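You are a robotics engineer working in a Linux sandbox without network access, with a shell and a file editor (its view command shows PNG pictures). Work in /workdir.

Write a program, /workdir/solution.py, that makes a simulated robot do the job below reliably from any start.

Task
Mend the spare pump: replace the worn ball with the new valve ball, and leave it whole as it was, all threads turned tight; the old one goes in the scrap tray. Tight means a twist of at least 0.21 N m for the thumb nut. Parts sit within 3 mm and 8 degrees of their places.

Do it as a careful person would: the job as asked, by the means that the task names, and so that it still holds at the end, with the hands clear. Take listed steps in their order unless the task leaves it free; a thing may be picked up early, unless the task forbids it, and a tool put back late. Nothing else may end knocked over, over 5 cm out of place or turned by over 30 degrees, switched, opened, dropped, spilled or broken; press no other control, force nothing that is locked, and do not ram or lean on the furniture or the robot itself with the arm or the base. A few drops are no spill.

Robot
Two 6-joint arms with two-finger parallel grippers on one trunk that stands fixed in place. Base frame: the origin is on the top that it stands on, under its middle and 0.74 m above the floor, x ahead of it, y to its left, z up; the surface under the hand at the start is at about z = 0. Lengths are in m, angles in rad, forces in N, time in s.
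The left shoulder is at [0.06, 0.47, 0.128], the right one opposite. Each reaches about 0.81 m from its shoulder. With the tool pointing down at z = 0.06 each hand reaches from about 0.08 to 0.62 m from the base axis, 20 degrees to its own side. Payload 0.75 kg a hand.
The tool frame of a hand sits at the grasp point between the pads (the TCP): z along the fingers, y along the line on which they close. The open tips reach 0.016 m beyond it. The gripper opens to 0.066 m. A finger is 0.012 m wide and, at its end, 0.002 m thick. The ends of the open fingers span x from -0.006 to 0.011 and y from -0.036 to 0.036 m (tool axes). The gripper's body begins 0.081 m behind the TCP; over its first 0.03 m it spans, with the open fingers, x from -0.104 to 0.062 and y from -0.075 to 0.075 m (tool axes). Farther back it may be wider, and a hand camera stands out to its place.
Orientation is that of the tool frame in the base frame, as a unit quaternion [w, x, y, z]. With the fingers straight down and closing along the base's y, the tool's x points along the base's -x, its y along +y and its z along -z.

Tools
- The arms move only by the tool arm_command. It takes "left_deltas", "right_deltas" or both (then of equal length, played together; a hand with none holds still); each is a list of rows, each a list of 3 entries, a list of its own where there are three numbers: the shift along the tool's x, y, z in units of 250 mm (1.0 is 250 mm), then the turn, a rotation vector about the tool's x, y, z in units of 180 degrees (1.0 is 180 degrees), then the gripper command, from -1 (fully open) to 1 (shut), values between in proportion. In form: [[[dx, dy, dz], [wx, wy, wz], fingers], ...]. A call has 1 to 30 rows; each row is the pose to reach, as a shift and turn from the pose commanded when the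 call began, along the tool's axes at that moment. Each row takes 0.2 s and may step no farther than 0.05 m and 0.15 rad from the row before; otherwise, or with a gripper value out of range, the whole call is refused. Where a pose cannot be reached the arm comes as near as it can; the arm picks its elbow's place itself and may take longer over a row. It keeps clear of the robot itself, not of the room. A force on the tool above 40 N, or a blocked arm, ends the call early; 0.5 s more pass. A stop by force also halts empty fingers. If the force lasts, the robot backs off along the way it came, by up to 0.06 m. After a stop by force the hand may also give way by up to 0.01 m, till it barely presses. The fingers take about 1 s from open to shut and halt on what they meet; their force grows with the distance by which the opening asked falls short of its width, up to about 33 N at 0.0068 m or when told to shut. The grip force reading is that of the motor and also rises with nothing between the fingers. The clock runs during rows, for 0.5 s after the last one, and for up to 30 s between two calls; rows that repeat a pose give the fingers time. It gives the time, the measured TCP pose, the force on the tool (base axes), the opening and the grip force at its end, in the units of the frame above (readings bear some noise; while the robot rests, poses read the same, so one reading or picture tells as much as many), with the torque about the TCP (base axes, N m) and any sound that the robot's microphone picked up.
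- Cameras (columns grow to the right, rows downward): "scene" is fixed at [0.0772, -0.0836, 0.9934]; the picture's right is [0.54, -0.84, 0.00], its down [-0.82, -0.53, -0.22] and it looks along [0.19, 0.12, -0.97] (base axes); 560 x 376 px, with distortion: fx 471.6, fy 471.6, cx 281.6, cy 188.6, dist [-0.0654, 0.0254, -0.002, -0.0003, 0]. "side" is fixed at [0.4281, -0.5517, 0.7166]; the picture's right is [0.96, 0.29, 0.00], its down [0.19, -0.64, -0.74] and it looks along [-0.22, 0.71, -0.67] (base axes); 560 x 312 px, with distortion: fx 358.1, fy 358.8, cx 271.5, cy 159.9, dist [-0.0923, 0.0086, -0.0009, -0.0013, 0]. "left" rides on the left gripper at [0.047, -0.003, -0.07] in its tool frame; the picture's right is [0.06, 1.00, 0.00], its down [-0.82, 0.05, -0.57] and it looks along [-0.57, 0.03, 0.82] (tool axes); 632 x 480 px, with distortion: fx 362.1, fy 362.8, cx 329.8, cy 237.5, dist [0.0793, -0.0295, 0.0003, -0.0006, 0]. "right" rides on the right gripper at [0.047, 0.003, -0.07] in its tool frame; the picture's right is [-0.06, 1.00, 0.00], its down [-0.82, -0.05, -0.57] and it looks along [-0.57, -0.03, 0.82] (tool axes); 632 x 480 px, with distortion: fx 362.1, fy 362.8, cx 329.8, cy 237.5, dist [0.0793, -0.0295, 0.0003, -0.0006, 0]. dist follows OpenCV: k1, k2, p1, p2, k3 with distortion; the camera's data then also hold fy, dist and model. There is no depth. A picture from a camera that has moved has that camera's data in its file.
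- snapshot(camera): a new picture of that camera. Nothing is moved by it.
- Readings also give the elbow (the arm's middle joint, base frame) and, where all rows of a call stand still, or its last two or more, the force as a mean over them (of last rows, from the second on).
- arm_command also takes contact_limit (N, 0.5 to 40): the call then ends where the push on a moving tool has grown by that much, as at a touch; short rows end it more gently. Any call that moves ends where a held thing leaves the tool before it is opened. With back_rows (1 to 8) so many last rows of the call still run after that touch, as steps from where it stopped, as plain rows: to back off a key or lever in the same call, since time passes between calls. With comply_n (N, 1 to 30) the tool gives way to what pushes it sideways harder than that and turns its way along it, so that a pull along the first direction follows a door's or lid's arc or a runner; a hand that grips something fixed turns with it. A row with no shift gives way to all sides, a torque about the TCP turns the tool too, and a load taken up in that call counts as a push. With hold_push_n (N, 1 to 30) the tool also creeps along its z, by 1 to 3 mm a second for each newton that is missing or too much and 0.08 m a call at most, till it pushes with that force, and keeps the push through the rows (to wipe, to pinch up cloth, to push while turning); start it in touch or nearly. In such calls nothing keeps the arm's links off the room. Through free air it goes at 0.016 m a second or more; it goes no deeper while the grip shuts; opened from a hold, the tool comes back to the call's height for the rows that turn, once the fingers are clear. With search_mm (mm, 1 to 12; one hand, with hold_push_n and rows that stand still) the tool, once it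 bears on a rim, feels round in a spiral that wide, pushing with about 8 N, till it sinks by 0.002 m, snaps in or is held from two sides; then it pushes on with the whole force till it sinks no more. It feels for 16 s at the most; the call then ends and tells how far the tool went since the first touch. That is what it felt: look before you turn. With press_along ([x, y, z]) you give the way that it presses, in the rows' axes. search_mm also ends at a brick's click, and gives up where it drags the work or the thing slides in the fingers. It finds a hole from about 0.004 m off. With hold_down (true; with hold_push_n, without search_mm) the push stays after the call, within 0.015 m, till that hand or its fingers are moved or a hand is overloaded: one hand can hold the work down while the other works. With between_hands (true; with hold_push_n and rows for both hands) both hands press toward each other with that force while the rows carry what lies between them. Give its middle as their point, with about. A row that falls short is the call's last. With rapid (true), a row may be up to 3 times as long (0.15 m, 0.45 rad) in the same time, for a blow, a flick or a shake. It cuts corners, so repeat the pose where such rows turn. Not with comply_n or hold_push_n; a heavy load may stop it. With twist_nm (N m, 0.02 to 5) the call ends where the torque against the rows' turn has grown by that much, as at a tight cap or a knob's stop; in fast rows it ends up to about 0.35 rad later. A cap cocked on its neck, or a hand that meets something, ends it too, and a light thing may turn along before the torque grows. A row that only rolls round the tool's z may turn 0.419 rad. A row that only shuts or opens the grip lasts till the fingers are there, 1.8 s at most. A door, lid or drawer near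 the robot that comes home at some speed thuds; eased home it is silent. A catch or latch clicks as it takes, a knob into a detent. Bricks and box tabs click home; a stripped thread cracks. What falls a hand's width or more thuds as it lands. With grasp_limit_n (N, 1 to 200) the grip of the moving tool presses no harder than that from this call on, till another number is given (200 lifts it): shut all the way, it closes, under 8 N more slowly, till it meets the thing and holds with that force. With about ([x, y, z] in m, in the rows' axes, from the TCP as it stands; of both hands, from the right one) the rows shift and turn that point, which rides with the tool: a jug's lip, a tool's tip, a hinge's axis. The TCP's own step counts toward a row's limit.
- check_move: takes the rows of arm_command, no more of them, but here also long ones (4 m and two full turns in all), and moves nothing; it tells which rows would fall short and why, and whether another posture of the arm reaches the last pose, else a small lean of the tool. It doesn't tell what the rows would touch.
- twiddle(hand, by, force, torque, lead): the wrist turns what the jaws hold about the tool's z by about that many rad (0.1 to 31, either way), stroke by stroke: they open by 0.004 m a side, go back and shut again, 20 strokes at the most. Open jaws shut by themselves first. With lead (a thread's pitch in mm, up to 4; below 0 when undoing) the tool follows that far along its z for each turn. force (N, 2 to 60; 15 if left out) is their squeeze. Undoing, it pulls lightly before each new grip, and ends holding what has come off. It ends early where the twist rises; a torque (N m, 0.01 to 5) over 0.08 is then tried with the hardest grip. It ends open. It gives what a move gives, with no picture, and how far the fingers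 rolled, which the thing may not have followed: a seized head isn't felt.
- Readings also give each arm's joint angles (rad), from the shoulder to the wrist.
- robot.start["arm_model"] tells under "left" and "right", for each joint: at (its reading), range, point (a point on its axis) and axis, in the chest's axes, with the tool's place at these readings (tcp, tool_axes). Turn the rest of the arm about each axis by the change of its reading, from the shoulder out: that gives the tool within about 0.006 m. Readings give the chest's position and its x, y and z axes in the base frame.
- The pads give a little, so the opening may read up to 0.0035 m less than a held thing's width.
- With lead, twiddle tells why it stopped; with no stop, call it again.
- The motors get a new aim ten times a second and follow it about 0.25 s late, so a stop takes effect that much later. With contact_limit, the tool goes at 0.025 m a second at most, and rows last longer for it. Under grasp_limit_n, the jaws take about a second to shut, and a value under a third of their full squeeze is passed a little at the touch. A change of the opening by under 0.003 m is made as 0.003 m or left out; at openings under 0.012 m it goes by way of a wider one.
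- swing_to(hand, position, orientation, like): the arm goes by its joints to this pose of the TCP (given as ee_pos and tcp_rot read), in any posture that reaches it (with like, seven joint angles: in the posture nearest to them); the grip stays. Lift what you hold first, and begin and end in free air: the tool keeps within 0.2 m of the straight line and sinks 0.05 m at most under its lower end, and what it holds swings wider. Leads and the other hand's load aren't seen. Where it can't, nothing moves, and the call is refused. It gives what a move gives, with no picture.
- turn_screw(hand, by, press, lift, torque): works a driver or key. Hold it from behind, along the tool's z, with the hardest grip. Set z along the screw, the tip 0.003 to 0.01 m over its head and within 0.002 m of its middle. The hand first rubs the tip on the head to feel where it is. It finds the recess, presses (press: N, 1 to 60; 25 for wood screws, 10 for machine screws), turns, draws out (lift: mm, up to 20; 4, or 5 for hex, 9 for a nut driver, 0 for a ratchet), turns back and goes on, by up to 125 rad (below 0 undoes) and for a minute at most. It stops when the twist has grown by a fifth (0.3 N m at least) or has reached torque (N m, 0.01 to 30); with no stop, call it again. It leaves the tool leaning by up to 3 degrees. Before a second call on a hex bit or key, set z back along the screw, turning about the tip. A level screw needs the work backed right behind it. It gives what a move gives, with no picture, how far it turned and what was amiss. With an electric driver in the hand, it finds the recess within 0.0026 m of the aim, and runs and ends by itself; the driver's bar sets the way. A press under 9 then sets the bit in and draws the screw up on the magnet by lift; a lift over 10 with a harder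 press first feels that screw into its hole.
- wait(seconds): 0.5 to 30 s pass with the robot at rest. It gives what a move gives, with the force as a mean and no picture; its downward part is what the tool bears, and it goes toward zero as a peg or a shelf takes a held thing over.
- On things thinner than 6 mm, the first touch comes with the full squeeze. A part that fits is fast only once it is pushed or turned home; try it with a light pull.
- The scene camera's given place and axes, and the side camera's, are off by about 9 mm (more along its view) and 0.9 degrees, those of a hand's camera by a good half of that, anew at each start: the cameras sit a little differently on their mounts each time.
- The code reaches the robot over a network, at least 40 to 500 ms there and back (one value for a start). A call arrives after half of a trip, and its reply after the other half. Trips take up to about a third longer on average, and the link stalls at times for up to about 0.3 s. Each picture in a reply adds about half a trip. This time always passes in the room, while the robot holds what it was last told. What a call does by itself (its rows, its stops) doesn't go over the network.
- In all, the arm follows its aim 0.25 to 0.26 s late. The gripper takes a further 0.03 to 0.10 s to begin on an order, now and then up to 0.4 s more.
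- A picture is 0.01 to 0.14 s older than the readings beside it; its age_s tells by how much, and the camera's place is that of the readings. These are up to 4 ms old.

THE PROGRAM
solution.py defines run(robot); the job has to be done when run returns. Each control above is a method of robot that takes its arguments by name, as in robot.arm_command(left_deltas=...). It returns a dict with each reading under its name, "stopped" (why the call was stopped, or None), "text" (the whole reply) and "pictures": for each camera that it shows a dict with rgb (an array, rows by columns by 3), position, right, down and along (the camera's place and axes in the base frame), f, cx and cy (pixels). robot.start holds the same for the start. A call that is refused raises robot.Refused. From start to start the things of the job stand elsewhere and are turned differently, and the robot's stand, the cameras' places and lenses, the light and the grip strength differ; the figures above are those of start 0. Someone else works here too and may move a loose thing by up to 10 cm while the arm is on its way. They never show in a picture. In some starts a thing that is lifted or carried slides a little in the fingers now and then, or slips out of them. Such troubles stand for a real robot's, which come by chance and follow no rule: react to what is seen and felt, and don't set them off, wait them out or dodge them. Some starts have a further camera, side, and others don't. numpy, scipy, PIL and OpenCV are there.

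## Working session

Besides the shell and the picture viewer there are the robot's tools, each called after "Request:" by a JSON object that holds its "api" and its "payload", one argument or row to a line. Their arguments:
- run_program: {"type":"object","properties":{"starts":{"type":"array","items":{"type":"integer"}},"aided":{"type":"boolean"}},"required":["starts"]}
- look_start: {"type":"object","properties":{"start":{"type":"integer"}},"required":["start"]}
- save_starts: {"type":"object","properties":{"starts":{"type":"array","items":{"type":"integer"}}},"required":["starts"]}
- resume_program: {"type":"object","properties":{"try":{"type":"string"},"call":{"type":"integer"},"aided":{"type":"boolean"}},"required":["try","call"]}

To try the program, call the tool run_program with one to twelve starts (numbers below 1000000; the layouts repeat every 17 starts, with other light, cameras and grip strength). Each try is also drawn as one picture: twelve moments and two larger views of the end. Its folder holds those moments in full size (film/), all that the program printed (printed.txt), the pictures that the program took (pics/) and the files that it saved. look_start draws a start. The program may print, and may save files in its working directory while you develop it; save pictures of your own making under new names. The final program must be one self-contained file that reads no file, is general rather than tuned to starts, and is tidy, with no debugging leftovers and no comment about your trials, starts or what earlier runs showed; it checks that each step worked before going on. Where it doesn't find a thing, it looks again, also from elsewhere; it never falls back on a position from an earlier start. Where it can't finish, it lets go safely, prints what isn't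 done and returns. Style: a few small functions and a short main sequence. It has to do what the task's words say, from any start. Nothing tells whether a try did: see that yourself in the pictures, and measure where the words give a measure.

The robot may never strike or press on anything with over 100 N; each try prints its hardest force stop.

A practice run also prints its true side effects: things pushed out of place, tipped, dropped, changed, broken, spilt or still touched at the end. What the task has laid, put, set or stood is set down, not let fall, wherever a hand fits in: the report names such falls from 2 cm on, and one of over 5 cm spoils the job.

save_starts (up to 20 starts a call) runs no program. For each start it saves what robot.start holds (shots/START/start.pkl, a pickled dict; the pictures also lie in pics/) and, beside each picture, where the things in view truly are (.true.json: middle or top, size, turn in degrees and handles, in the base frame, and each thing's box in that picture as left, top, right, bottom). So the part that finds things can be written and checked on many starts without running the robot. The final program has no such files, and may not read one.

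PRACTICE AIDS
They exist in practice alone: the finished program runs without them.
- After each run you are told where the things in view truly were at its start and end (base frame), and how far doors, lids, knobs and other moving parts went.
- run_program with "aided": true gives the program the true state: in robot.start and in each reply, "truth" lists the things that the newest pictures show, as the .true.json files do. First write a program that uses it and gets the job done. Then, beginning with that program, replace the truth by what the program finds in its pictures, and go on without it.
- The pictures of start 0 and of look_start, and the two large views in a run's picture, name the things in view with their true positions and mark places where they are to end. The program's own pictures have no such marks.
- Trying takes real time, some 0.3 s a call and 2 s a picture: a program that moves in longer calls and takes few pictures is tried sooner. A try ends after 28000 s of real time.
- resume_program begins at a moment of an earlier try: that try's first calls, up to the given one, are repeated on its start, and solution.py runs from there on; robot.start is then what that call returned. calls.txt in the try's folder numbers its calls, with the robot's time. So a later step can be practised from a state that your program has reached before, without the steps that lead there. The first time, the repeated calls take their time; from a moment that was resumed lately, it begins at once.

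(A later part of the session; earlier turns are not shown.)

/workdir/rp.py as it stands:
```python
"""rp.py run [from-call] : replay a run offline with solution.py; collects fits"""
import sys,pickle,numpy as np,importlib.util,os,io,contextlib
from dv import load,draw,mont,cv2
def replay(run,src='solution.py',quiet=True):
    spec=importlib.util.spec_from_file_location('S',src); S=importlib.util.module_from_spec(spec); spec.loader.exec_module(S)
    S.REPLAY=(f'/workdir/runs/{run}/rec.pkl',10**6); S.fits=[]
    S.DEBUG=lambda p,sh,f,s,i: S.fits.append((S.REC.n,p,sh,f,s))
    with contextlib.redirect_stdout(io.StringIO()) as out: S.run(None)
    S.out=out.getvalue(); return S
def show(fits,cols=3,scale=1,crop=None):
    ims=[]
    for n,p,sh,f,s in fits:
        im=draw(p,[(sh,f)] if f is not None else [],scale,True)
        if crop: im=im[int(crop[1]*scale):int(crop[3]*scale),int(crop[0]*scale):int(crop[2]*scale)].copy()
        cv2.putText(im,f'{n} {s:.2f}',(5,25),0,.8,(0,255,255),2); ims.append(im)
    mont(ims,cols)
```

Request:
{"api": "run_program", "payload": {
  "starts": [0,5,13,15],
  "aided": true
}}

```text
start 0: the program ran to its end; ended at 842 s after 575 calls; force stops 0; side effects: none; picture: runs/010_start0/film.png
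truly, at the start (base frame, m): valve ball middle [0.373, 0.061, 0.011], turned 163.0 degrees; manifold middle [0.285, 0.01, 0.122], turned -90.0 degrees; thumb nut middle [0.285, 0.12, 0.11], turned -90.0 degrees; thumb nut middle [0.285, -0.1, 0.11], turned -90.0 degrees; pump scrap top [0.26, 0.187, 0.004], turned -161.0 degrees; scrap tray middle [0.26, 0.187, 0.015], turned -161.0 degrees; ball rest middle [0.365, -0.24, 0.006], turned -90.0 degrees; leaflet middle [0.586, 0.027, 0.133], turned -83.0 degrees
truly, at the end (base frame, m): valve ball middle [0.285, -0.035, 0.108], turned -92.0 degrees; manifold middle [0.284, 0.011, 0.122], turned -90.0 degrees; thumb nut middle [0.285, 0.12, 0.11], turned -135.0 degrees; thumb nut middle [0.285, -0.1, 0.11], turned -108.0 degrees; worn ball middle [0.261, 0.188, 0.015], turned -111.0 degrees; pump scrap top [0.261, 0.185, 0.004], turned -161.0 degrees; ball rest middle [0.365, -0.24, 0.006], turned -90.0 degrees; scrap tray middle [0.261, 0.185, 0.015], turned -161.0 degrees; sealed spares carton middle [0.645, -0.355, 0.015], turned -94.0 degrees; sealed spares carton middle [0.645, 0.375, 0.015], turned -84.0 degrees
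wall 1158 cpu 19 00:57:16

start 5: the program ran to its end; ended at 422 s after 319 calls; force stops 0; side effects: none; picture: runs/010_start5/film.png
truly, at the start (base frame, m): valve ball middle [0.137, -0.198, 0.011], turned -30.0 degrees; manifold middle [0.185, 0.06, 0.122], turned -90.0 degrees; thumb nut middle [0.185, 0.17, 0.11], turned -90.0 degrees; thumb nut middle [0.185, -0.05, 0.11], turned -90.0 degrees; pump scrap top [0.313, 0.113, 0.004], turned 19.0 degrees; scrap tray middle [0.313, 0.113, 0.015], turned 19.0 degrees; ball rest middle [0.265, -0.19, 0.006], turned -90.0 degrees; leaflet middle [0.517, 0.079, 0.133], turned -94.0 degrees; sealed spares carton middle [0.545, -0.305, 0.015], turned -94.0 degrees
truly, at the end (base frame, m): valve ball middle [0.185, 0.105, 0.108], turned -90.0 degrees; ball cage middle [0.185, 0.105, 0.111], turned -90.0 degrees; valve seat middle [0.184, 0.016, 0.092], turned -92.0 degrees; valve ball middle [0.184, 0.016, 0.108], turned -33.0 degrees; ball cage middle [0.185, 0.015, 0.111], turned -90.0 degrees; manifold middle [0.35, 0.336, 0.034], turned -94.0 degrees; thumb nut middle [0.196, 0.266, 0.012], turned -66.0 degrees; thumb nut middle [0.107, -0.118, 0.012], turned -34.0 degrees; worn ball middle [0.316, 0.112, 0.015], turned -85.0 degrees; pump scrap top [0.314, 0.112, 0.004], turned 19.0 degrees; scrap tray middle [0.314, 0.112, 0.015], turned 19.0 degrees; sealed spares carton middle [0.545, 0.425, 0.015], turned -84.0 degrees; ball rest middle [0.265, -0.19, 0.006], turned -90.0 degrees; leaflet middle [0.517, 0.079, 0.133], turned -94.0 degrees; sealed lacquer tin middle [0.555, 0.59, 0.039], turned -45.0 degrees; sealed spares carton middle [0.545, -0.305, 0.015], turned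 -94.0 degrees
<run_path>.Trouble: the manifold is nowhere to be seen
wall 583 cpu 12 00:47:42

start 13: the program ran to its end; ended at 391 s after 326 calls; force stops 0; side effects: pump manifold is still touched; picture: runs/010_start13/film.png
truly, at the start (base frame, m): valve ball middle [0.09, -0.025, 0.011], turned 23.0 degrees; manifold middle [0.235, 0.06, 0.122], turned -90.0 degrees; thumb nut middle [0.235, 0.17, 0.11], turned -90.0 degrees; thumb nut middle [0.235, -0.05, 0.11], turned -90.0 degrees; pump scrap top [0.304, 0.279, 0.004], turned 7.0 degrees; scrap tray middle [0.304, 0.279, 0.015], turned 7.0 degrees; leaflet middle [0.503, 0.088, 0.133], turned -85.0 degrees; ball rest middle [0.315, -0.19, 0.006], turned -90.0 degrees; painted swatch middle [0.615, -0.46, 0.009], turned -120.0 degrees
truly, at the end (base frame, m): valve ball middle [0.235, 0.105, 0.108], turned -90.0 degrees; ball cage middle [0.235, 0.105, 0.111], turned -90.0 degrees; valve ball middle [0.235, 0.015, 0.108], turned 5.0 degrees; ball cage middle [0.235, 0.014, 0.111], turned -89.0 degrees; manifold middle [0.07, 0.208, 0.035], turned -90.0 degrees; thumb nut middle [0.13, 0.239, 0.012], turned -165.0 degrees; thumb nut middle [0.202, -0.162, 0.012], turned -173.0 degrees; worn ball middle [0.305, 0.286, 0.015], turned -83.0 degrees; pump scrap top [0.304, 0.279, 0.004], turned 7.0 degrees; scrap tray middle [0.304, 0.279, 0.015], turned 7.0 degrees; ball rest middle [0.315, -0.19, 0.006], turned -90.0 degrees; sealed spares carton middle [0.595, -0.305, 0.015], turned -94.0 degrees; painted swatch middle [0.615, -0.46, 0.009], turned -120.0 degrees; leaflet middle [0.503, 0.088, 0.133], turned -85.0 degrees
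<run_path>.Mishap: the manifold is stuck
wall 562 cpu 12 00:47:21

start 15: the program ran to its end; ended at 709 s after 589 calls; force stops 1, the hardest at 40 N; side effects: none; picture: runs/010_start15/film.png
truly, at the start (base frame, m): valve ball middle [0.274, 0.118, 0.011], turned 132.0 degrees; manifold middle [0.135, 0.01, 0.122], turned -90.0 degrees; thumb nut middle [0.135, 0.12, 0.11], turned -90.0 degrees; thumb nut middle [0.135, -0.1, 0.11], turned -90.0 degrees; pump scrap top [0.084, 0.193, 0.004], turned -158.0 degrees; sealed spares carton middle [0.495, 0.375, 0.015], turned -84.0 degrees; leaflet middle [0.412, -0.002, 0.133], turned -80.0 degrees; sealed spares carton middle [0.495, -0.355, 0.015], turned -94.0 degrees; painted swatch middle [0.515, -0.51, 0.009], turned -120.0 degrees; scrap tray middle [0.084, 0.193, 0.015], turned -158.0 degrees; ball rest middle [0.215, -0.24, 0.006], turned -90.0 degrees; sealed lacquer tin middle [0.505, 0.54, 0.039], turned -45.0 degrees; sealed lacquer tin middle [0.505, -0.74, 0.039], turned -113.0 degrees
truly, at the end (base frame, m): valve ball middle [0.134, -0.035, 0.108], turned -44.0 degrees; manifold middle [0.135, 0.011, 0.122], turned -90.0 degrees; thumb nut middle [0.135, 0.12, 0.11], turned -127.0 degrees; thumb nut middle [0.135, -0.1, 0.11], turned -119.0 degrees; worn ball middle [0.084, 0.196, 0.015], turned -66.0 degrees; pump scrap top [0.084, 0.193, 0.004], turned -158.0 degrees; ball rest middle [0.215, -0.24, 0.006], turned -90.0 degrees; sealed spares carton middle [0.495, 0.375, 0.015], turned -84.0 degrees; sealed spares carton middle [0.495, -0.355, 0.015], turned -94.0 degrees; sealed lacquer tin middle [0.505, 0.54, 0.039], turned -45.0 degrees; painted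 swatch middle [0.515, -0.51, 0.009], turned -120.0 degrees; scrap tray middle [0.084, 0.193, 0.015], turned -158.0 degrees
wall 1023 cpu 19 00:55:02
```

```bash
cd /workdir; cat > lg.sh <<'E'
#!/bin/bash
# lg.sh run from to [exclude-regex]
awk -v a=$2 -v b=$3 '{n=substr($1,2)+0; if(n>=a&&n<=b){$2="";print}}' runs/$1/log.txt | grep -vE "${4:-zzzz}" | sed 's/  */ /g; s/\[ /[/g' | cut -c1-${5:-330}
E
chmod +x lg.sh; grep -n "plan manifold" runs/010_start15/log.txt; ./lg.sh 010_start15 325 420 "fit 3 |lift"
```

```text
108:#143 214.9 plan manifold left 5.98 [-0. -0. 80.]
139:#167 235.9 plan manifold left 2.57 [ 0. -0.  9.]
150:#181 249.9 plan manifold left 5.98 [-0. -0. 80.]
410:#339 412.3 plan manifold left 2.57 [-0. -0.  9.]
437:#353 426.0 plan manifold left 6.05 [ 0.  0. 80.]
#325 arm_command ['stops so far: 1, the hardest at 40 N']
#325 lower 1.3,-0.4,-19.4 0.4,-0.2,0.4 r z143.6 lag -3,-1,-6 f -0,2,2 tq -0.02 w 32.0
#326 arm_command ['stops so far: 1, the hardest at 40 N']
#326 lower 0.1,0.2,-16.9 0.4,-0.2,0.5 r z141.1 lag -3,-1,-6 f 1,1,1 tq -0.03 w 32.0
#327 arm_command ['stops so far: 1, the hardest at 40 N']
#327 lower -0.5,0.2,-15.5 0.3,-0.1,0.5 r z139.7 lag -3,-1,-4 f 1,2,1 tq 0.02 w 32.0
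#328 arm_command ['stops so far: 1, the hardest at 40 N']
#328 lower -0.8,-0.2,-14.1 0.2,-0.1,0.6 r z138.3 lag -2,-1,-3 f 0,1,2 tq 0.02 w 32.0
#329 arm_command ['stops so far: 1, the hardest at 40 N']
#329 lower -0.5,0.6,-11.3 0.2,-0.1,0.6 r z135.5 lag -1,-2,-4 f -1,2,2 tq -0.01 w 32.0
#330 arm_command ['stops so far: 1, the hardest at 40 N']
#330 lower -0.6,-0.1,-10.3 -0.0,-0.0,0.4 r z134.5 lag -1,-2,-2 f -0,1,2 tq -0.02 w 32.0
#331 arm_command ['stops so far: 1, the hardest at 40 N']
#331 lower -0.6,0.2,-7.3 -0.0,-0.0,0.6 r z131.5 lag -0,-2,-3 f 0,0,2 tq 0.0 w 32.0
#332 arm_command ['stops so far: 1, the hardest at 40 N']
#332 lower -0.5,0.1,-5.8 0.0,-0.1,0.6 r z130.0 lag -0,-2,-2 f 1,1,1 tq -0.04 w 32.0
#333 arm_command ['stops so far: 1, the hardest at 40 N']
#333 lower 0.5,-0.2,-3.4 0.0,-0.1,0.6 r z127.6 lag -1,-2,-2 f 1,1,1 tq 0.0 w 32.0
#334 arm_command ['stops so far: 1, the hardest at 40 N']
#334 lower 0.5,0.1,-1.0 0.0,-0.1,0.6 r z125.2 lag -1,-2,-1 f -0,2,3 tq -0.01 w 32.0
#335 arm_command ['stops so far: 1, the hardest at 40 N']
#335 lower 0.4,-0.5,0.0 0.0,-0.1,0.6 r z124.2 lag -1,-1,0 f 0,-1,12 tq 0.02 w 32.0
#336 arm_command ['stops so far: 1, the hardest at 40 N']
#337 arm_command ['stops so far: 1, the hardest at 40 N']
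#337 open r z124.0 lag -1,-1,-3 f -0,0,2 tq -0.05 w 46.0
#338 arm_command ['stops so far: 1, the hardest at 40 N']
#339 fit 13 0.84
#339 err right -0.4,6.0,1.7 4.8,-1.5,-0.1
#339 fit 2 0.92
#339 spot right cage [-0.1 -44.9 96.1] tilt [0.1 0.1] yaw 0.0 true [0. -44. 111.] 0
#339 plan manifold left 2.57 [-0. -0. 9.]
#340 arm_command ['stops so far: 1, the hardest at 40 N']
#341 arm_command ['stops so far: 1, the hardest at 40 N']
#342 fit 7 0.81
#342 spot manifold [201.2 413.7 1.3] tilt [-0.2 -0.4] yaw 0.3 true [207. 416. 34.] 0
#343 arm_command ['stops so far: 1, the hardest at 40 N']
#344 fit 7 0.84
#344 spot manifold [201.2 414. 1.5] tilt [-0.3 -0.4] yaw 0.3 true [207. 416. 34.] 0
#344 settle 1.6,-1.7,-13.1 0.1,-0.5,0.0 l z100.6 lag -2,2,1 f 1,-1,2 tq -0.01 w 41.7
#345 arm_command ['stops so far: 1, the hardest at 40 N']
#345 settle -0.7,-0.4,-1.4 0.1,-0.5,0.0 l z88.9 lag -1,2,0 f 1,0,2 tq 0.0 w 41.7
#346 arm_command ['stops so far: 1, the hardest at 40 N']
#346 settle -0.2,2.1,-5.1 0.1,0.1,-0.1 l z72.6 lag -1,0,0 f 1,-0,1 tq -0.01 w 41.7
#347 arm_command ['stops so far: 1, the hardest at 40 N']
#347 settle -0.0,1.2,-0.0 0.1,0.3,-0.1 l z67.5 lag -1,-1,-1 f 0,-0,2 tq 0.01 w 41.7
#348 arm_command ['stops so far: 1, the hardest at 40 N']
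#348 settle 0.1,0.3,0.7 0.1,0.1,-0.1 l z66.8 lag -1,-1,-1 f 0,-0,1 tq 0.01 w 41.7
#349 arm_command ['stops so far: 1, the hardest at 40 N']
#349 grip l z66.6 lag -0,-0,-2 f -3,0,1 tq 0.01 w 29.3
#350 arm_command ['stops so far: 1, the hardest at 40 N']
#351 arm_command ['stops so far: 1, the hardest at 40 N']
#352 arm_command ['stops so far: 1, the hardest at 40 N']
#353 fit 7 0.91
#353 hold -0.4,0.3,0.4 0.1,-0.4,-0.0 [0.0031 0.001 -1. -0.0001 -0. 0.0655]
#353 plan manifold left 6.05 [0. 0. 80.]
#354 arm_command ['stops so far: 1, the hardest at 40 N']
#355 fit 7 0.83
#355 hold -0.0,0.0,0.1 -0.0,0.1,-0.0 [0.0009 0.0006 -1. -0.0001 0. 0.0656]
#355 fit 13 0.99
#355 err left -0.5,-1.8,1.4 0.3,-0.4,-2.8
#355 held manifold [-1. 2.3 148.2] tilt [0.6 -1.7] yaw -0.0 true [0. 2. 181.] 1
#356 arm_command ['stops so far: 1, the hardest at 40 N']
#357 fit 7 0.82
#357 hold -0.0,-0.0,-0.0 0.0,-0.0,-0.0 [0.0013 0.001 -1. -0.0001 -0. 0.0656]
#357 fit 13 0.97
#357 err left -0.3,-1.5,1.1 0.2,-0.3,-2.8
#357 held manifold [0.1 -2.2 129.5] tilt [0.2 -1.2] yaw 0.0 true [1. -2. 163.] 1
#358 arm_command ['stops so far: 1, the hardest at 40 N']
#358 settle 0.3,0.3,4.9 -0.8,-0.3,-0.0 l z189.7 lag -1,-2,-22 f 1,-6,-1 tq -0.02 w 29.3
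#359 arm_command ['stops so far: 1, the hardest at 40 N']
#359 settle 0.2,-0.3,3.2 -0.8,-0.3,-0.0 l z191.4 lag -1,-2,-24 f 0,0,-4 tq -0.02 w 29.3
#360 arm_command ['stops so far: 1, the hardest at 40 N']
#360 settle 0.2,0.7,-0.8 -0.6,-0.2,-0.0 l z195.4 lag -1,-2,-23 f -0,2,-6 tq 0.02 w 29.3
#361 arm_command ['stops so far: 1, the hardest at 40 N']
#361 settle 0.0,0.5,-1.2 -0.6,-0.2,-0.0 l z195.8 lag -1,-3,-22 f -0,-1,-3 tq -0.01 w 29.3
#362 arm_command ['stops so far: 1, the hardest at 40 N']
#362 settle -0.4,0.4,-1.3 -0.6,-0.2,-0.1 l z195.9 lag -1,-3,-21 f 0,-4,-1 tq -0.03 w 29.3
#363 arm_command ['stops so far: 1, the hardest at 40 N']
#363 settle -0.2,-0.3,0.9 -0.6,-0.2,-0.1 l z193.7 lag -1,-3,-22 f 1,-5,-1 tq 0.06 w 29.3
#364 fit 7 0.83
#364 hold 0.0,0.0,0.0 -0.0,0.0,-0.0 [0.0011 0.0007 -1. -0.0001 -0. 0.0656]
#364 fit 13 0.98
#364 err left -0.3,-1.5,1.4 0.3,-0.2,-2.9
#364 held manifold [0.2 0.4 128.4] tilt [0.2 -0.8] yaw 0.1 true [0. 1. 162.] 0
#365 arm_command ['stops so far: 1, the hardest at 40 N']
#365 lower -0.4,0.6,-40.1 -0.6,-0.2,-0.1 l z193.7 lag -0,-3,-20 f 1,-6,-0 tq -0.02 w 29.3
#366 arm_command ['stops so far: 1, the hardest at 40 N']
#366 lower -0.6,-0.8,-36.6 -0.9,-0.2,-0.1 l z190.2 lag 0,-3,-21 f 0,-6,-0 tq -0.02 w 29.3
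#367 arm_command ['stops so far: 1, the hardest at 40 N']
#367 lower -0.7,-1.1,-33.3 -0.9,-0.2,-0.1 l z186.9 lag 1,-2,-22 f 2,-6,0 tq -0.02 w 29.3
#368 arm_command ['stops so far: 1, the hardest at 40 N']
#368 lower 0.4,-0.2,-31.7 -0.8,-0.2,0.0 l z185.3 lag 0,-2,-21 f 1,-6,-1 tq -0.02 w 29.3
#369 arm_command ['stops so far: 1, the hardest at 40 N']
#369 lower 0.6,-0.4,-29.3 -0.8,-0.2,0.0 l z182.9 lag -0,-1,-21 f 1,-6,-2 tq 0.0 w 29.3
#370 arm_command ['stops so far: 1, the hardest at 40 N']
#370 lower 0.4,0.3,-28.3 -0.6,-0.2,0.0 l z181.9 lag -0,-1,-19 f 1,-6,-0 tq 0.04 w 29.3
#371 arm_command ['stops so far: 1, the hardest at 40 N']
#371 lower 0.1,0.4,-27.1 -0.5,-0.1,0.1 l z180.7 lag -1,-2,-18 f 0,-6,-2 tq 0.02 w 29.3
#372 arm_command ['stops so far: 1, the hardest at 40 N']
#372 lower 0.1,-0.4,-23.0 -0.6,-0.1,-0.1 l z176.6 lag -1,-1,-20 f 1,-5,-0 tq -0.02 w 29.3
#373 arm_command ['stops so far: 1, the hardest at 40 N']
#373 lower -0.0,0.0,-21.2 -0.5,-0.2,0.1 l z174.8 lag -0,-1,-19 f 2,-5,-2 tq 0.04 w 29.3
#374 arm_command ['stops so far: 1, the hardest at 40 N']
#374 lower -0.0,-0.4,-19.5 -0.5,-0.2,-0.1 l z173.1 lag -0,-1,-18 f 0,-5,-2 tq 0.03 w 29.3
#375 arm_command ['stops so far: 1, the hardest at 40 N']
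#375 lower -0.0,-0.5,-15.6 -0.5,-0.1,0.1 l z169.2 lag -1,-1,-20 f 1,-9,-1 tq 0.0 w 29.3
#376 arm_command ['stops so far: 1, the hardest at 40 N']
#376 lower -0.4,-0.2,-15.2 -0.4,-0.2,-0.1 l z168.8 lag -0,-0,-18 f 1,-6,-2 tq 0.0 w 29.3
#377 arm_command ['stops so far: 1, the hardest at 40 N']
#377 lower -1.0,0.8,-14.0 -0.2,-0.1,-0.1 l z167.6 lag 1,-1,-16 f 1,-4,-1 tq 0.02 w 29.3
#378 arm_command ['stops so far: 1, the hardest at 40 N']
#378 lower -0.7,-0.0,-10.9 -0.3,-0.2,-0.1 l z164.5 lag 1,-1,-17 f 0,-3,-1 tq 0.02 w 29.3
#379 arm_command ['stops so far: 1, the hardest at 40 N']
#379 lower 1.1,0.2,-8.6 -0.2,-0.2,0.1 l z162.2 lag 0,-1,-17 f 1,-5,-1 tq -0.01 w 29.3
#380 arm_command ['stops so far: 1, the hardest at 40 N']
#380 lower 1.1,-0.3,-6.2 -0.3,-0.2,0.1 l z159.8 lag -1,-1,-17 f 1,-4,-1 tq 0.0 w 29.3
#381 arm_command ['stops so far: 1, the hardest at 40 N']
#381 lower 0.7,-0.3,-4.0 -0.2,-0.2,0.1 l z157.6 lag -1,-0,-16 f -0,-5,-1 tq 0.06 w 29.3
#382 arm_command ['stops so far: 1, the hardest at 40 N']
#382 lower 0.6,0.3,-3.0 -0.1,-0.1,0.1 l z156.6 lag -2,-1,-15 f 0,-5,-1 tq 0.04 w 29.3
#383 arm_command ['stops so far: 1, the hardest at 40 N']
#383 lower 0.3,-0.0,-1.9 -0.1,-0.1,-0.1 l z155.5 lag -2,-1,-13 f -1,-6,3 tq 0.03 w 29.3
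#384 arm_command ['stops so far: 1, the hardest at 40 N']
#384 lower 0.1,0.3,-0.5 0.0,-0.1,-0.1 l z154.1 lag -2,-1,-12 f -1,-6,4 tq 0.05 w 29.3
#385 arm_command ['stops so far: 1, the hardest at 40 N']
#385 lower -0.0,0.9,-0.4 0.6,-0.0,0.1 l z154.0 lag -2,-1,-10 f 1,-6,6 tq 0.06 w 29.3
#386 arm_command ['stops so far: 1, the hardest at 40 N']
#387 arm_command ['stops so far: 1, the hardest at 40 N']
#387 open l z154.0 lag -2,-1,-12 f -0,0,0 tq 0.0 w 42.1
#388 arm_command ['stops so far: 1, the hardest at 40 N']
#389 fit 20 0.83
#389 err left -0.9,-1.5,1.8 0.3,-0.9,-2.8
#389 fit 7 0.86
#389 spot manifold [0.1 0. 88. ] tilt [-0.1 -0. ] yaw 0.1 true [0. 1. 122.] 0
#389 plan left nut left 2.74 [-0. 0. -58.]
#390 arm_command ['stops so far: 1, the hardest at 40 N']
#391 spot left nut [108.6 255.4 3.2] tilt [-0.3 0. ] yaw 165.5 true [112. 257. 12.] 0
#392 arm_command ['stops so far: 1, the hardest at 40 N']
#393 spot left nut [108.4 255.5 2.5] tilt [-0.3 -0.3] yaw 165.5 true [112. 257. 12.] 0
#393 settle -0.4,-1.1,-14.3 0.2,-0.2,-0.3 l z62.8 lag 0,1,2 f 1,0,2 tq 0.03 w 39.4
#394 arm_command ['stops so far: 1, the hardest at 40 N']
#394 settle -0.2,-0.3,-3.2 0.2,-0.2,-0.0 l z51.7 lag 0,1,2 f 0,0,2 tq 0.01 w 39.4
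#395 arm_command ['stops so far: 1, the hardest at 40 N']
#395 settle 0.7,0.8,-5.2 0.2,-0.2,0.1 l z33.7 lag -0,0,2 f 1,-0,2 tq -0.02 w 39.4
#396 arm_command ['stops so far: 1, the hardest at 40 N']
#396 settle 0.0,1.0,-0.3 0.2,-0.2,-0.0 l z28.8 lag -0,-1,1 f -0,-0,1 tq 0.03 w 39.4
#397 arm_command ['stops so far: 1, the hardest at 40 N']
#397 settle 0.2,0.7,0.4 0.2,-0.2,-0.0 l z28.1 lag -0,-1,1 f 0,-0,3 tq 0.03 w 39.4
#398 arm_command ['stops so far: 1, the hardest at 40 N']
#398 grip l z28.0 lag -0,-1,1 f -0,-0,5 tq 0.02 w 26.5
#399 arm_command ['stops so far: 1, the hardest at 40 N']
#400 arm_command ['stops so far: 1, the hardest at 40 N']
#401 arm_command ['stops so far: 1, the hardest at 40 N']
#402 arm_command ['stops so far: 1, the hardest at 40 N']
#403 hold 0.1,-0.1,0.7 0.1,0.6,-0.0 [-0.0149 -0.0014 -0.9999 0.0007 -0. 0.0262]
#403 plan left nut left 6.22 [-1. -0. 2.]
#404 arm_command ['stops so far: 1, the hardest at 40 N']
#405 hold 0.0,-0.1,-0.0 0.3,-0.2,-0.0 [-0.0118 0.0039 -0.9999 0.0007 -0.0001 0.0262]
#405 fit 20 0.82
#405 err left -0.3,-0.6,2.4 0.6,0.5,-2.8
#405 held left nut [4.3 109.2 145. ] tilt [0.3 -1.5] yaw -164.9 true [5. 110. 154.] 0
#406 arm_command ['stops so far: 1, the hardest at 40 N']
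#407 hold -0.1,0.1,-0.0 -0.1,-0.3,0.0 [-0.0063 0.0016 -1. 0.0006 -0.0001 0.0261]
#407 fit 20 0.87
#407 err left -1.3,-0.1,0.8 0.5,-0.2,-2.7
#407 held left nut [-0.7 111.8 120.7] tilt [-0. 0.] yaw -164.9 true [0. 113. 131.] 1
#408 arm_command ['stops so far: 1, the hardest at 40 N']
#408 settle 0.4,-0.7,-1.8 0.6,0.2,-0.1 l z143.9 lag 2,0,-1 f 1,-2,1 tq -0.03 w 26.5
#409 arm_command ['stops so far: 1, the hardest at 40 N']
#409 settle 0.5,-1.3,-0.2 0.6,0.2,-0.1 l z142.3 lag 2,2,-1 f 0,-1,0 tq -0.01 w 26.5
#410 arm_command ['stops so far: 1, the hardest at 40 N']
#410 settle 0.4,-0.8,0.2 0.7,0.2,0.2 l z141.9 lag 1,2,-1 f 0,0,0 tq 0.04 w 26.5
#411 arm_command ['stops so far: 1, the hardest at 40 N']
#411 settle 0.4,-0.2,1.5 0.7,0.2,0.2 l z140.6 lag 1,2,-3 f 0,2,-0 tq -0.04 w 26.5
#412 arm_command ['stops so far: 1, the hardest at 40 N']
#412 settle 0.4,-0.2,1.5 0.7,0.2,0.2 l z140.6 lag 1,3,-4 f -0,2,-1 tq -0.02 w 26.5
#413 arm_command ['stops so far: 1, the hardest at 40 N']
#413 settle 0.3,0.1,1.5 0.7,0.2,-0.1 l z140.6 lag 0,3,-5 f -1,4,-1 tq 0.0 w 26.5
#414 hold -0.0,-0.0,-0.0 0.0,-0.1,-0.0 [-0.0053 0.0016 -1. 0.0005 -0.0001 0.0261]
#414 fit 20 0.78
#414 err left -1.5,-0.1,0.7 0.3,-1.0,-2.8
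#414 held left nut [-0.4 109.7 114.3] tilt [-0.2 1.6] yaw -165.0 true [0. 111. 126.] 2
#415 arm_command ['stops so far: 1, the hardest at 40 N']
#415 lower 0.3,0.5,-16.0 1.5,0.2,-0.1 l z140.2 lag 0,2,-3 f -0,0,0 tq -0.04 w 26.5
#416 arm_command ['stops so far: 1, the hardest at 40 N']
#416 lower 0.2,1.7,-15.7 1.8,0.2,-0.1 l z139.9 lag -0,1,-0 f -1,0,2 tq 0.0 w 26.5
#417 arm_command ['stops so far: 1, the hardest at 40 N']
#417 lower -0.3,0.8,-12.6 1.8,0.2,-0.2 l z136.8 lag 0,0,-1 f -1,-1,1 tq 0.04 w 26.5
#418 arm_command ['stops so far: 1, the hardest at 40 N']
#418 lower -0.1,0.4,-10.4 1.9,0.1,-0.2 l z134.6 lag 0,-0,-1 f -0,-1,1 tq 0.03 w 26.5
#419 arm_command ['stops so far: 1, the hardest at 40 N']
#419 lower 0.4,1.0,-8.1 2.0,0.2,-0.2 l z132.3 lag -0,-1,-1 f 1,-3,4 tq -0.05 w 26.5
#420 arm_command ['stops so far: 1, the hardest at 40 N']
#420 lower 0.4,0.9,-8.1 2.2,0.1,-0.1 l z132.2 lag -0,-2,2 f -1,-2,14 tq -0.03 w 26.5
```

```bash
cd /workdir; sed -i 's/"${4:-zzzz}"/"N.\\]$|${4:-zzzz}"/' lg.sh; n=$(grep -m1 "passed its limit" runs/010_start15/log.txt | cut -d' ' -f1 | tr -d '#'); ./lg.sh 010_start15 $((n-8)) $((n+2)) "fit"; echo; ./lg.sh 010_start15 422 500 "fit|settle|free" 200; echo; ./lg.sh 010_start15 565 600 "fit|settle|free" 200
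```

```text
#251 settle 1.8,0.0,-1.6 -0.0,-0.1,0.2 l z19.1 lag -4,-2,-1 f -5,2,10 tq -0.03 w 33.9
#252 settle 1.7,0.2,-1.6 0.1,-0.1,0.2 l z19.1 lag -5,-2,1 f -8,4,16 tq -0.04 w 33.5
#253 settle 1.7,0.2,-1.5 0.1,-0.1,0.2 l z19.0 lag -7,-2,2 f -10,4,18 tq -0.1 w 33.1
#254 settle 1.6,0.4,-1.5 0.2,-0.1,0.2 l z19.0 lag -8,-2,3 f -12,6,20 tq -0.09 w 32.8
#255 settle 1.7,0.3,-1.6 0.1,-0.1,0.2 l z19.1 lag -10,-3,4 f -14,10,17 tq -0.31 w 33.1
#256 settle 1.6,0.4,-1.6 0.0,-0.1,0.3 l z19.1 lag -11,-3,6 f -15,8,18 tq -0.24 w 33.1
#257 settle 1.7,0.7,-1.6 0.2,-0.1,0.4 l z19.1 lag -13,-4,7 f -18,10,24 tq -0.31 w 32.4
#259 arm_command ['stops so far: 1, the hardest at 40 N', 'stopped in row 1 (left hand): the force on the tool passed its limit at 40 N (the readings are from after the stop); the commanded pose is now the measured one']
#259 grip l z18.9 lag -12,-7,8 f 1,0,1 tq -0.01 w 19.9
#260 lift 1.6,-2.8,-0.4 -0.9,-0.2,-0.2 l z19.2 lag -14,-5,0 f -0,1,0 tq -0.01 w 19.9
#261 lift 1.3,-1.7,-3.0 -1.1,-0.3,-0.1 l z21.8 lag -15,-3,-1 f -0,0,-2 tq -0.04 w 19.9

#422 open l z131.9 lag -0,-2,-1 f 1,-2,0 tq -0.02 w 39.4
#424 err left -1.6,0.0,0.1 0.2,-1.0,-2.9
#424 spot left nut [-0.2 110. 106.4] tilt [-0. 0.] yaw -0.0 true [0. 110. 118.] 0
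#424 plan left nut left 4.76 [-0. -0. 2.]
#426 err left -1.6,-0.2,0.9 0.2,-0.8,-2.8
#426 spot left nut [-0.4 110.1 107.2] tilt [-0.1 0. ] yaw -0.0 true [0. 110. 118.] 0
#428 err left -1.5,-0.3,0.2 0.3,-0.8,-2.8
#428 spot left nut [-0.3 109.8 106.8] tilt [-0.1 -0. ] yaw 0.0 true [0. 110. 118.] 0
#436 stroke l z129.4 lag 1,1,-2 f 1,2,2 tq -0.02 w 27.3
#437 [('thumb nut', [0.135, 0.12, 0.116], -59.0, 0), ('thumb nut', [0.107, -0.188, 0.012], -13.0, 0)]
#442 stroke l z127.8 lag 1,1,-4 f 0,0,4 tq 0.09 w 27.3
#443 [('thumb nut', [0.135, 0.12, 0.115], -27.0, 0), ('thumb nut', [0.107, -0.188, 0.012], -13.0, 0)]
#448 stroke l z127.6 lag 1,1,-4 f 0,2,1 tq 0.03 w 26.9
#449 [('thumb nut', [0.135, 0.12, 0.114], 9.0, 0), ('thumb nut', [0.107, -0.188, 0.012], -13.0, 0)]
#454 stroke l z126.9 lag 1,1,-4 f 0,-2,3 tq 0.01 w 26.5
#455 [('thumb nut', [0.135, 0.12, 0.113], 39.0, 0), ('thumb nut', [0.107, -0.188, 0.012], -13.0, 0)]
#459 stroke l z126.2 lag 1,1,-4 f -0,0,3 tq 0.01 w 26.5
#460 [('thumb nut', [0.135, 0.12, 0.112], 69.0, 0), ('thumb nut', [0.107, -0.188, 0.012], -13.0, 0)]
#464 stroke l z124.4 lag 1,1,-4 f -0,-1,7 tq 0.05 w 26.5
#465 [('thumb nut', [0.135, 0.12, 0.111], 99.0, 0), ('thumb nut', [0.107, -0.188, 0.012], -13.0, 0)]
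#469 arm_command ['stops so far: 1, the hardest at 40 N', 'stopped in row 12 (left hand): the torque grew by the amount asked; the commanded pose is now the measured one']
#469 stroke l z123.1 lag 6,5,-5 f 3,13,7 tq -0.14 w 26.1
#470 [('thumb nut', [0.135, 0.12, 0.11], -121.0, 0), ('thumb nut', [0.107, -0.188, 0.012], -13.0, 0)]
#473 hard l z123.2 lag 1,1,-5 f 0,0,-0 tq -0.02 w 26.1
#474 tight l z123.2 lag 1,1,-5 f 0,-1,-0 tq 0.11 w 26.1
#475 tight l z123.2 lag 1,1,-5 f 1,-0,1 tq 0.25 w 26.1
#476 tight l z123.2 lag 1,1,-5 f 1,-0,0 tq 0.23 w 26.1
#477 tight l z123.2 lag 1,1,-5 f -0,0,1 tq 0.26 w 26.1
#478 tight l z123.2 lag 1,1,-5 f -0,-2,2 tq 0.27 w 26.1
#479 tight l z123.2 lag 1,1,-5 f 1,-1,1 tq 0.32 w 26.1
#480 tight l z123.2 lag 1,1,-5 f 1,-1,2 tq 0.35 w 26.1
#481 tight l z123.2 lag 1,1,-5 f -0,0,1 tq 0.34 w 26.1
#482 tight l z123.2 lag 1,1,-5 f -1,0,0 tq 0.36 w 26.1
#485 err left -1.3,-0.9,2.1 0.6,0.0,-2.9
#485 spot left nut [-0.7 110.2 100.7] tilt [-0.1 -0.1] yaw 0.0 true [0. 110. 110.] 0
#485 plan right nut right 4.55 [0. 0. 84.]
#490 spot right nut [-25.8 -198.3 1.7] tilt [0.6 -0.4] yaw -89.5 true [-28. -198. 12.] 0
#492 spot right nut [-26.8 -198.6 1.4] tilt [0.6 -0.5] yaw -89.5 true [-28. -198. 12.] 0
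#497 grip r z26.9 lag -2,-2,-2 f 1,0,6 tq 0.02 w 26.9
#498 lift 0.0,0.0,0.0 0.0,0.0,0.0 r z26.9 lag -2,-2,-2 f 1,-1,6 tq 0.0 w 26.9
#499 lift 0.2,1.4,-0.1 0.3,-0.0,-0.0 r z27.0 lag -2,-3,-6 f 1,1,-1 tq 0.01 w 26.9
#500 lift 0.1,4.8,-1.0 1.5,-0.2,-0.2 r z27.9 lag -2,-7,-9 f -0,-2,-2 tq -0.02 w 26.9

#567 stroke r z124.9 lag -4,-1,-5 f -0,-0,4 tq 0.01 w 26.5
#568 [('thumb nut', [0.135, 0.12, 0.11], -127.0, 0), ('thumb nut', [0.135, -0.1, 0.111], 75.0, 0)]
#572 arm_command ['stops so far: 1, the hardest at 40 N', 'stopped in row 10 (right hand): the torque grew by the amount asked; the commanded pose is now the measured one']
#572 stroke r z123.2 lag -4,-3,-6 f -2,-2,0 tq -0.2 w 27.3
#573 [('thumb nut', [0.135, 0.12, 0.11], -127.0, 0), ('thumb nut', [0.135, -0.1, 0.11], -114.0, 0)]
#576 hard r z123.3 lag -3,-3,-6 f 1,-1,-0 tq -0.02 w 26.5
#577 tight r z123.3 lag -3,-3,-6 f 1,-3,0 tq 0.22 w 26.5
#578 tight r z123.3 lag -3,-3,-6 f 0,-3,0 tq 0.26 w 26.5
#579 tight r z123.3 lag -3,-3,-6 f 1,-1,-0 tq 0.29 w 26.5
#580 tight r z123.3 lag -3,-3,-6 f 0,-2,0 tq 0.24 w 26.5
#581 tight r z123.3 lag -3,-3,-6 f 1,-3,0 tq 0.3 w 26.5
#582 tight r z123.3 lag -3,-3,-6 f 0,-2,-0 tq 0.33 w 26.5
#583 tight r z123.3 lag -3,-3,-6 f 2,-1,-0 tq 0.32 w 26.5
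#584 tight r z123.3 lag -3,-3,-6 f 2,-1,0 tq 0.36 w 26.5
#587 err right 1.1,8.1,1.5 4.6,-0.6,-0.4
#587 spot right nut [0. -109.7 99. ] tilt [0.2 0.3] yaw 0.0 true [0. -110. 110.] 0
```

```bash
cd /workdir; ./lg.sh 010_start13 318 330 "zzz" 200 | head -20; grep -E "free \[0" runs/010_start{5,13}/log.txt | grep -v lag; ./lg.sh 010_start5 314 330 | head -20; cat > t9.py <<'E'
from rp import *
S=replay('010_start5'); F=[max([f for f in S.fits if f[0]==S.fits[-1][0]],key=lambda f:f[4])]
B=[f for f in S.fits if len(f[2])==1]; print([(f[0],round(float(f[4]),2)) for f in B])
F+=[B[i] for i in (1,2,3,5,8,10)]
C=[f for f in S.fits if len(f[2])==2]; print([(f[0],round(float(f[4]),2)) for f in C])
F+=[C[5],C[8]]
show(F,3,1)
E
python3 t9.py
```

```text
#318 fit 7 0.81
#318 spot manifold [-165.8 148.5 -1.7] tilt [-0.3 0.7] yaw 0.2 true [-165. 149. 34.] 0
#318 settle -0.6,-1.1,-15.2 0.1,0.1,-0.1 l z99.5 lag 0,1,3 f 1,0,2 tq 0.0 w 41.8
#319 settle 0.6,-0.4,-1.3 0.1,0.2,-0.1 l z85.6 lag -0,1,2 f 0,-1,2 tq 0.02 w 41.8
#320 settle -0.0,0.7,-5.8 0.1,0.2,0.3 l z70.1 lag -0,1,2 f -0,-0,2 tq 0.0 w 41.8
#321 settle -0.3,0.3,-0.4 -0.0,-0.1,-0.2 l z64.7 lag 0,1,2 f -0,-0,3 tq -0.02 w 41.8
#322 grip l z64.3 lag 0,1,1 f -1,0,10 tq 0.0 w 29.2
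#323 lift 0.0,0.0,0.0 0.0,0.0,0.0 l z64.3 lag 0,1,0 f 0,-1,8 tq 0.01 w 29.2
#324 lift 0.2,-2.3,-0.1 -0.5,0.0,-0.0 l z64.4 lag 0,2,-4 f 1,1,0 tq 0.02 w 29.3
#325 lift 0.4,-4.2,-1.9 -1.1,0.0,-0.0 l z66.2 lag -0,5,-6 f -1,2,-4 tq 0.01 w 29.2
#326 Traceback (most recent call last):
runs/010_start5/log.txt:#60 97.6 free [0.195 0.27  0.   ] 0.074999996
runs/010_start5/log.txt:#160 244.6 free [0.29  0.355 0.   ] 0.065
runs/010_start5/log.txt:#195 283.6 free [0.08 0.23 0.  ] 0.076999985
runs/010_start13/log.txt:#61 90.0 free [0.13 0.24 0.  ] 0.078937985
runs/010_start13/log.txt:#162 229.3 free [0.07 0.21 0.  ] 0.035
runs/010_start13/log.txt:#189 257.9 free [0.3  0.43 0.  ] 0.078937985
#315 fit 13 0.91
#315 err left -1.6,0.2,1.4 2.0,-0.6,2.6
#315 fit 2 0.87
#315 spot right cage [-0. -44.9 96.2] tilt [-0. -0.] yaw -0.0 true [0. -45. 111.] 0
#315 plan manifold left 2.48 [-0. -0. 26.]
#317 fit 7 0.81
#317 spot manifold [106.8 290.6 2.2] tilt [-0.3 0. ] yaw -0.4 true [107. 294. 34.] 0
#319 fit 7 0.09
#319 fit 7 0.12
#319 fit 7 0.12
#319 fit 7 0.13
#319 spot manifold NOT SEEN
#319 Traceback (most recent call last):
[(211, 0.95), (213, 0.97), (222, 0.9), (224, 0.81), (237, 1.0), (239, 1.0), (248, 0.93), (250, 0.8), (252, 0.82), (260, 0.82), (269, 1.0)]
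[(178, 0.93), (180, 0.91), (196, 0.83), (198, 0.79), (272, 0.95), (274, 0.93), (283, 0.84), (285, 0.78), (287, 0.83), (297, 0.84), (315, 0.87)]
```

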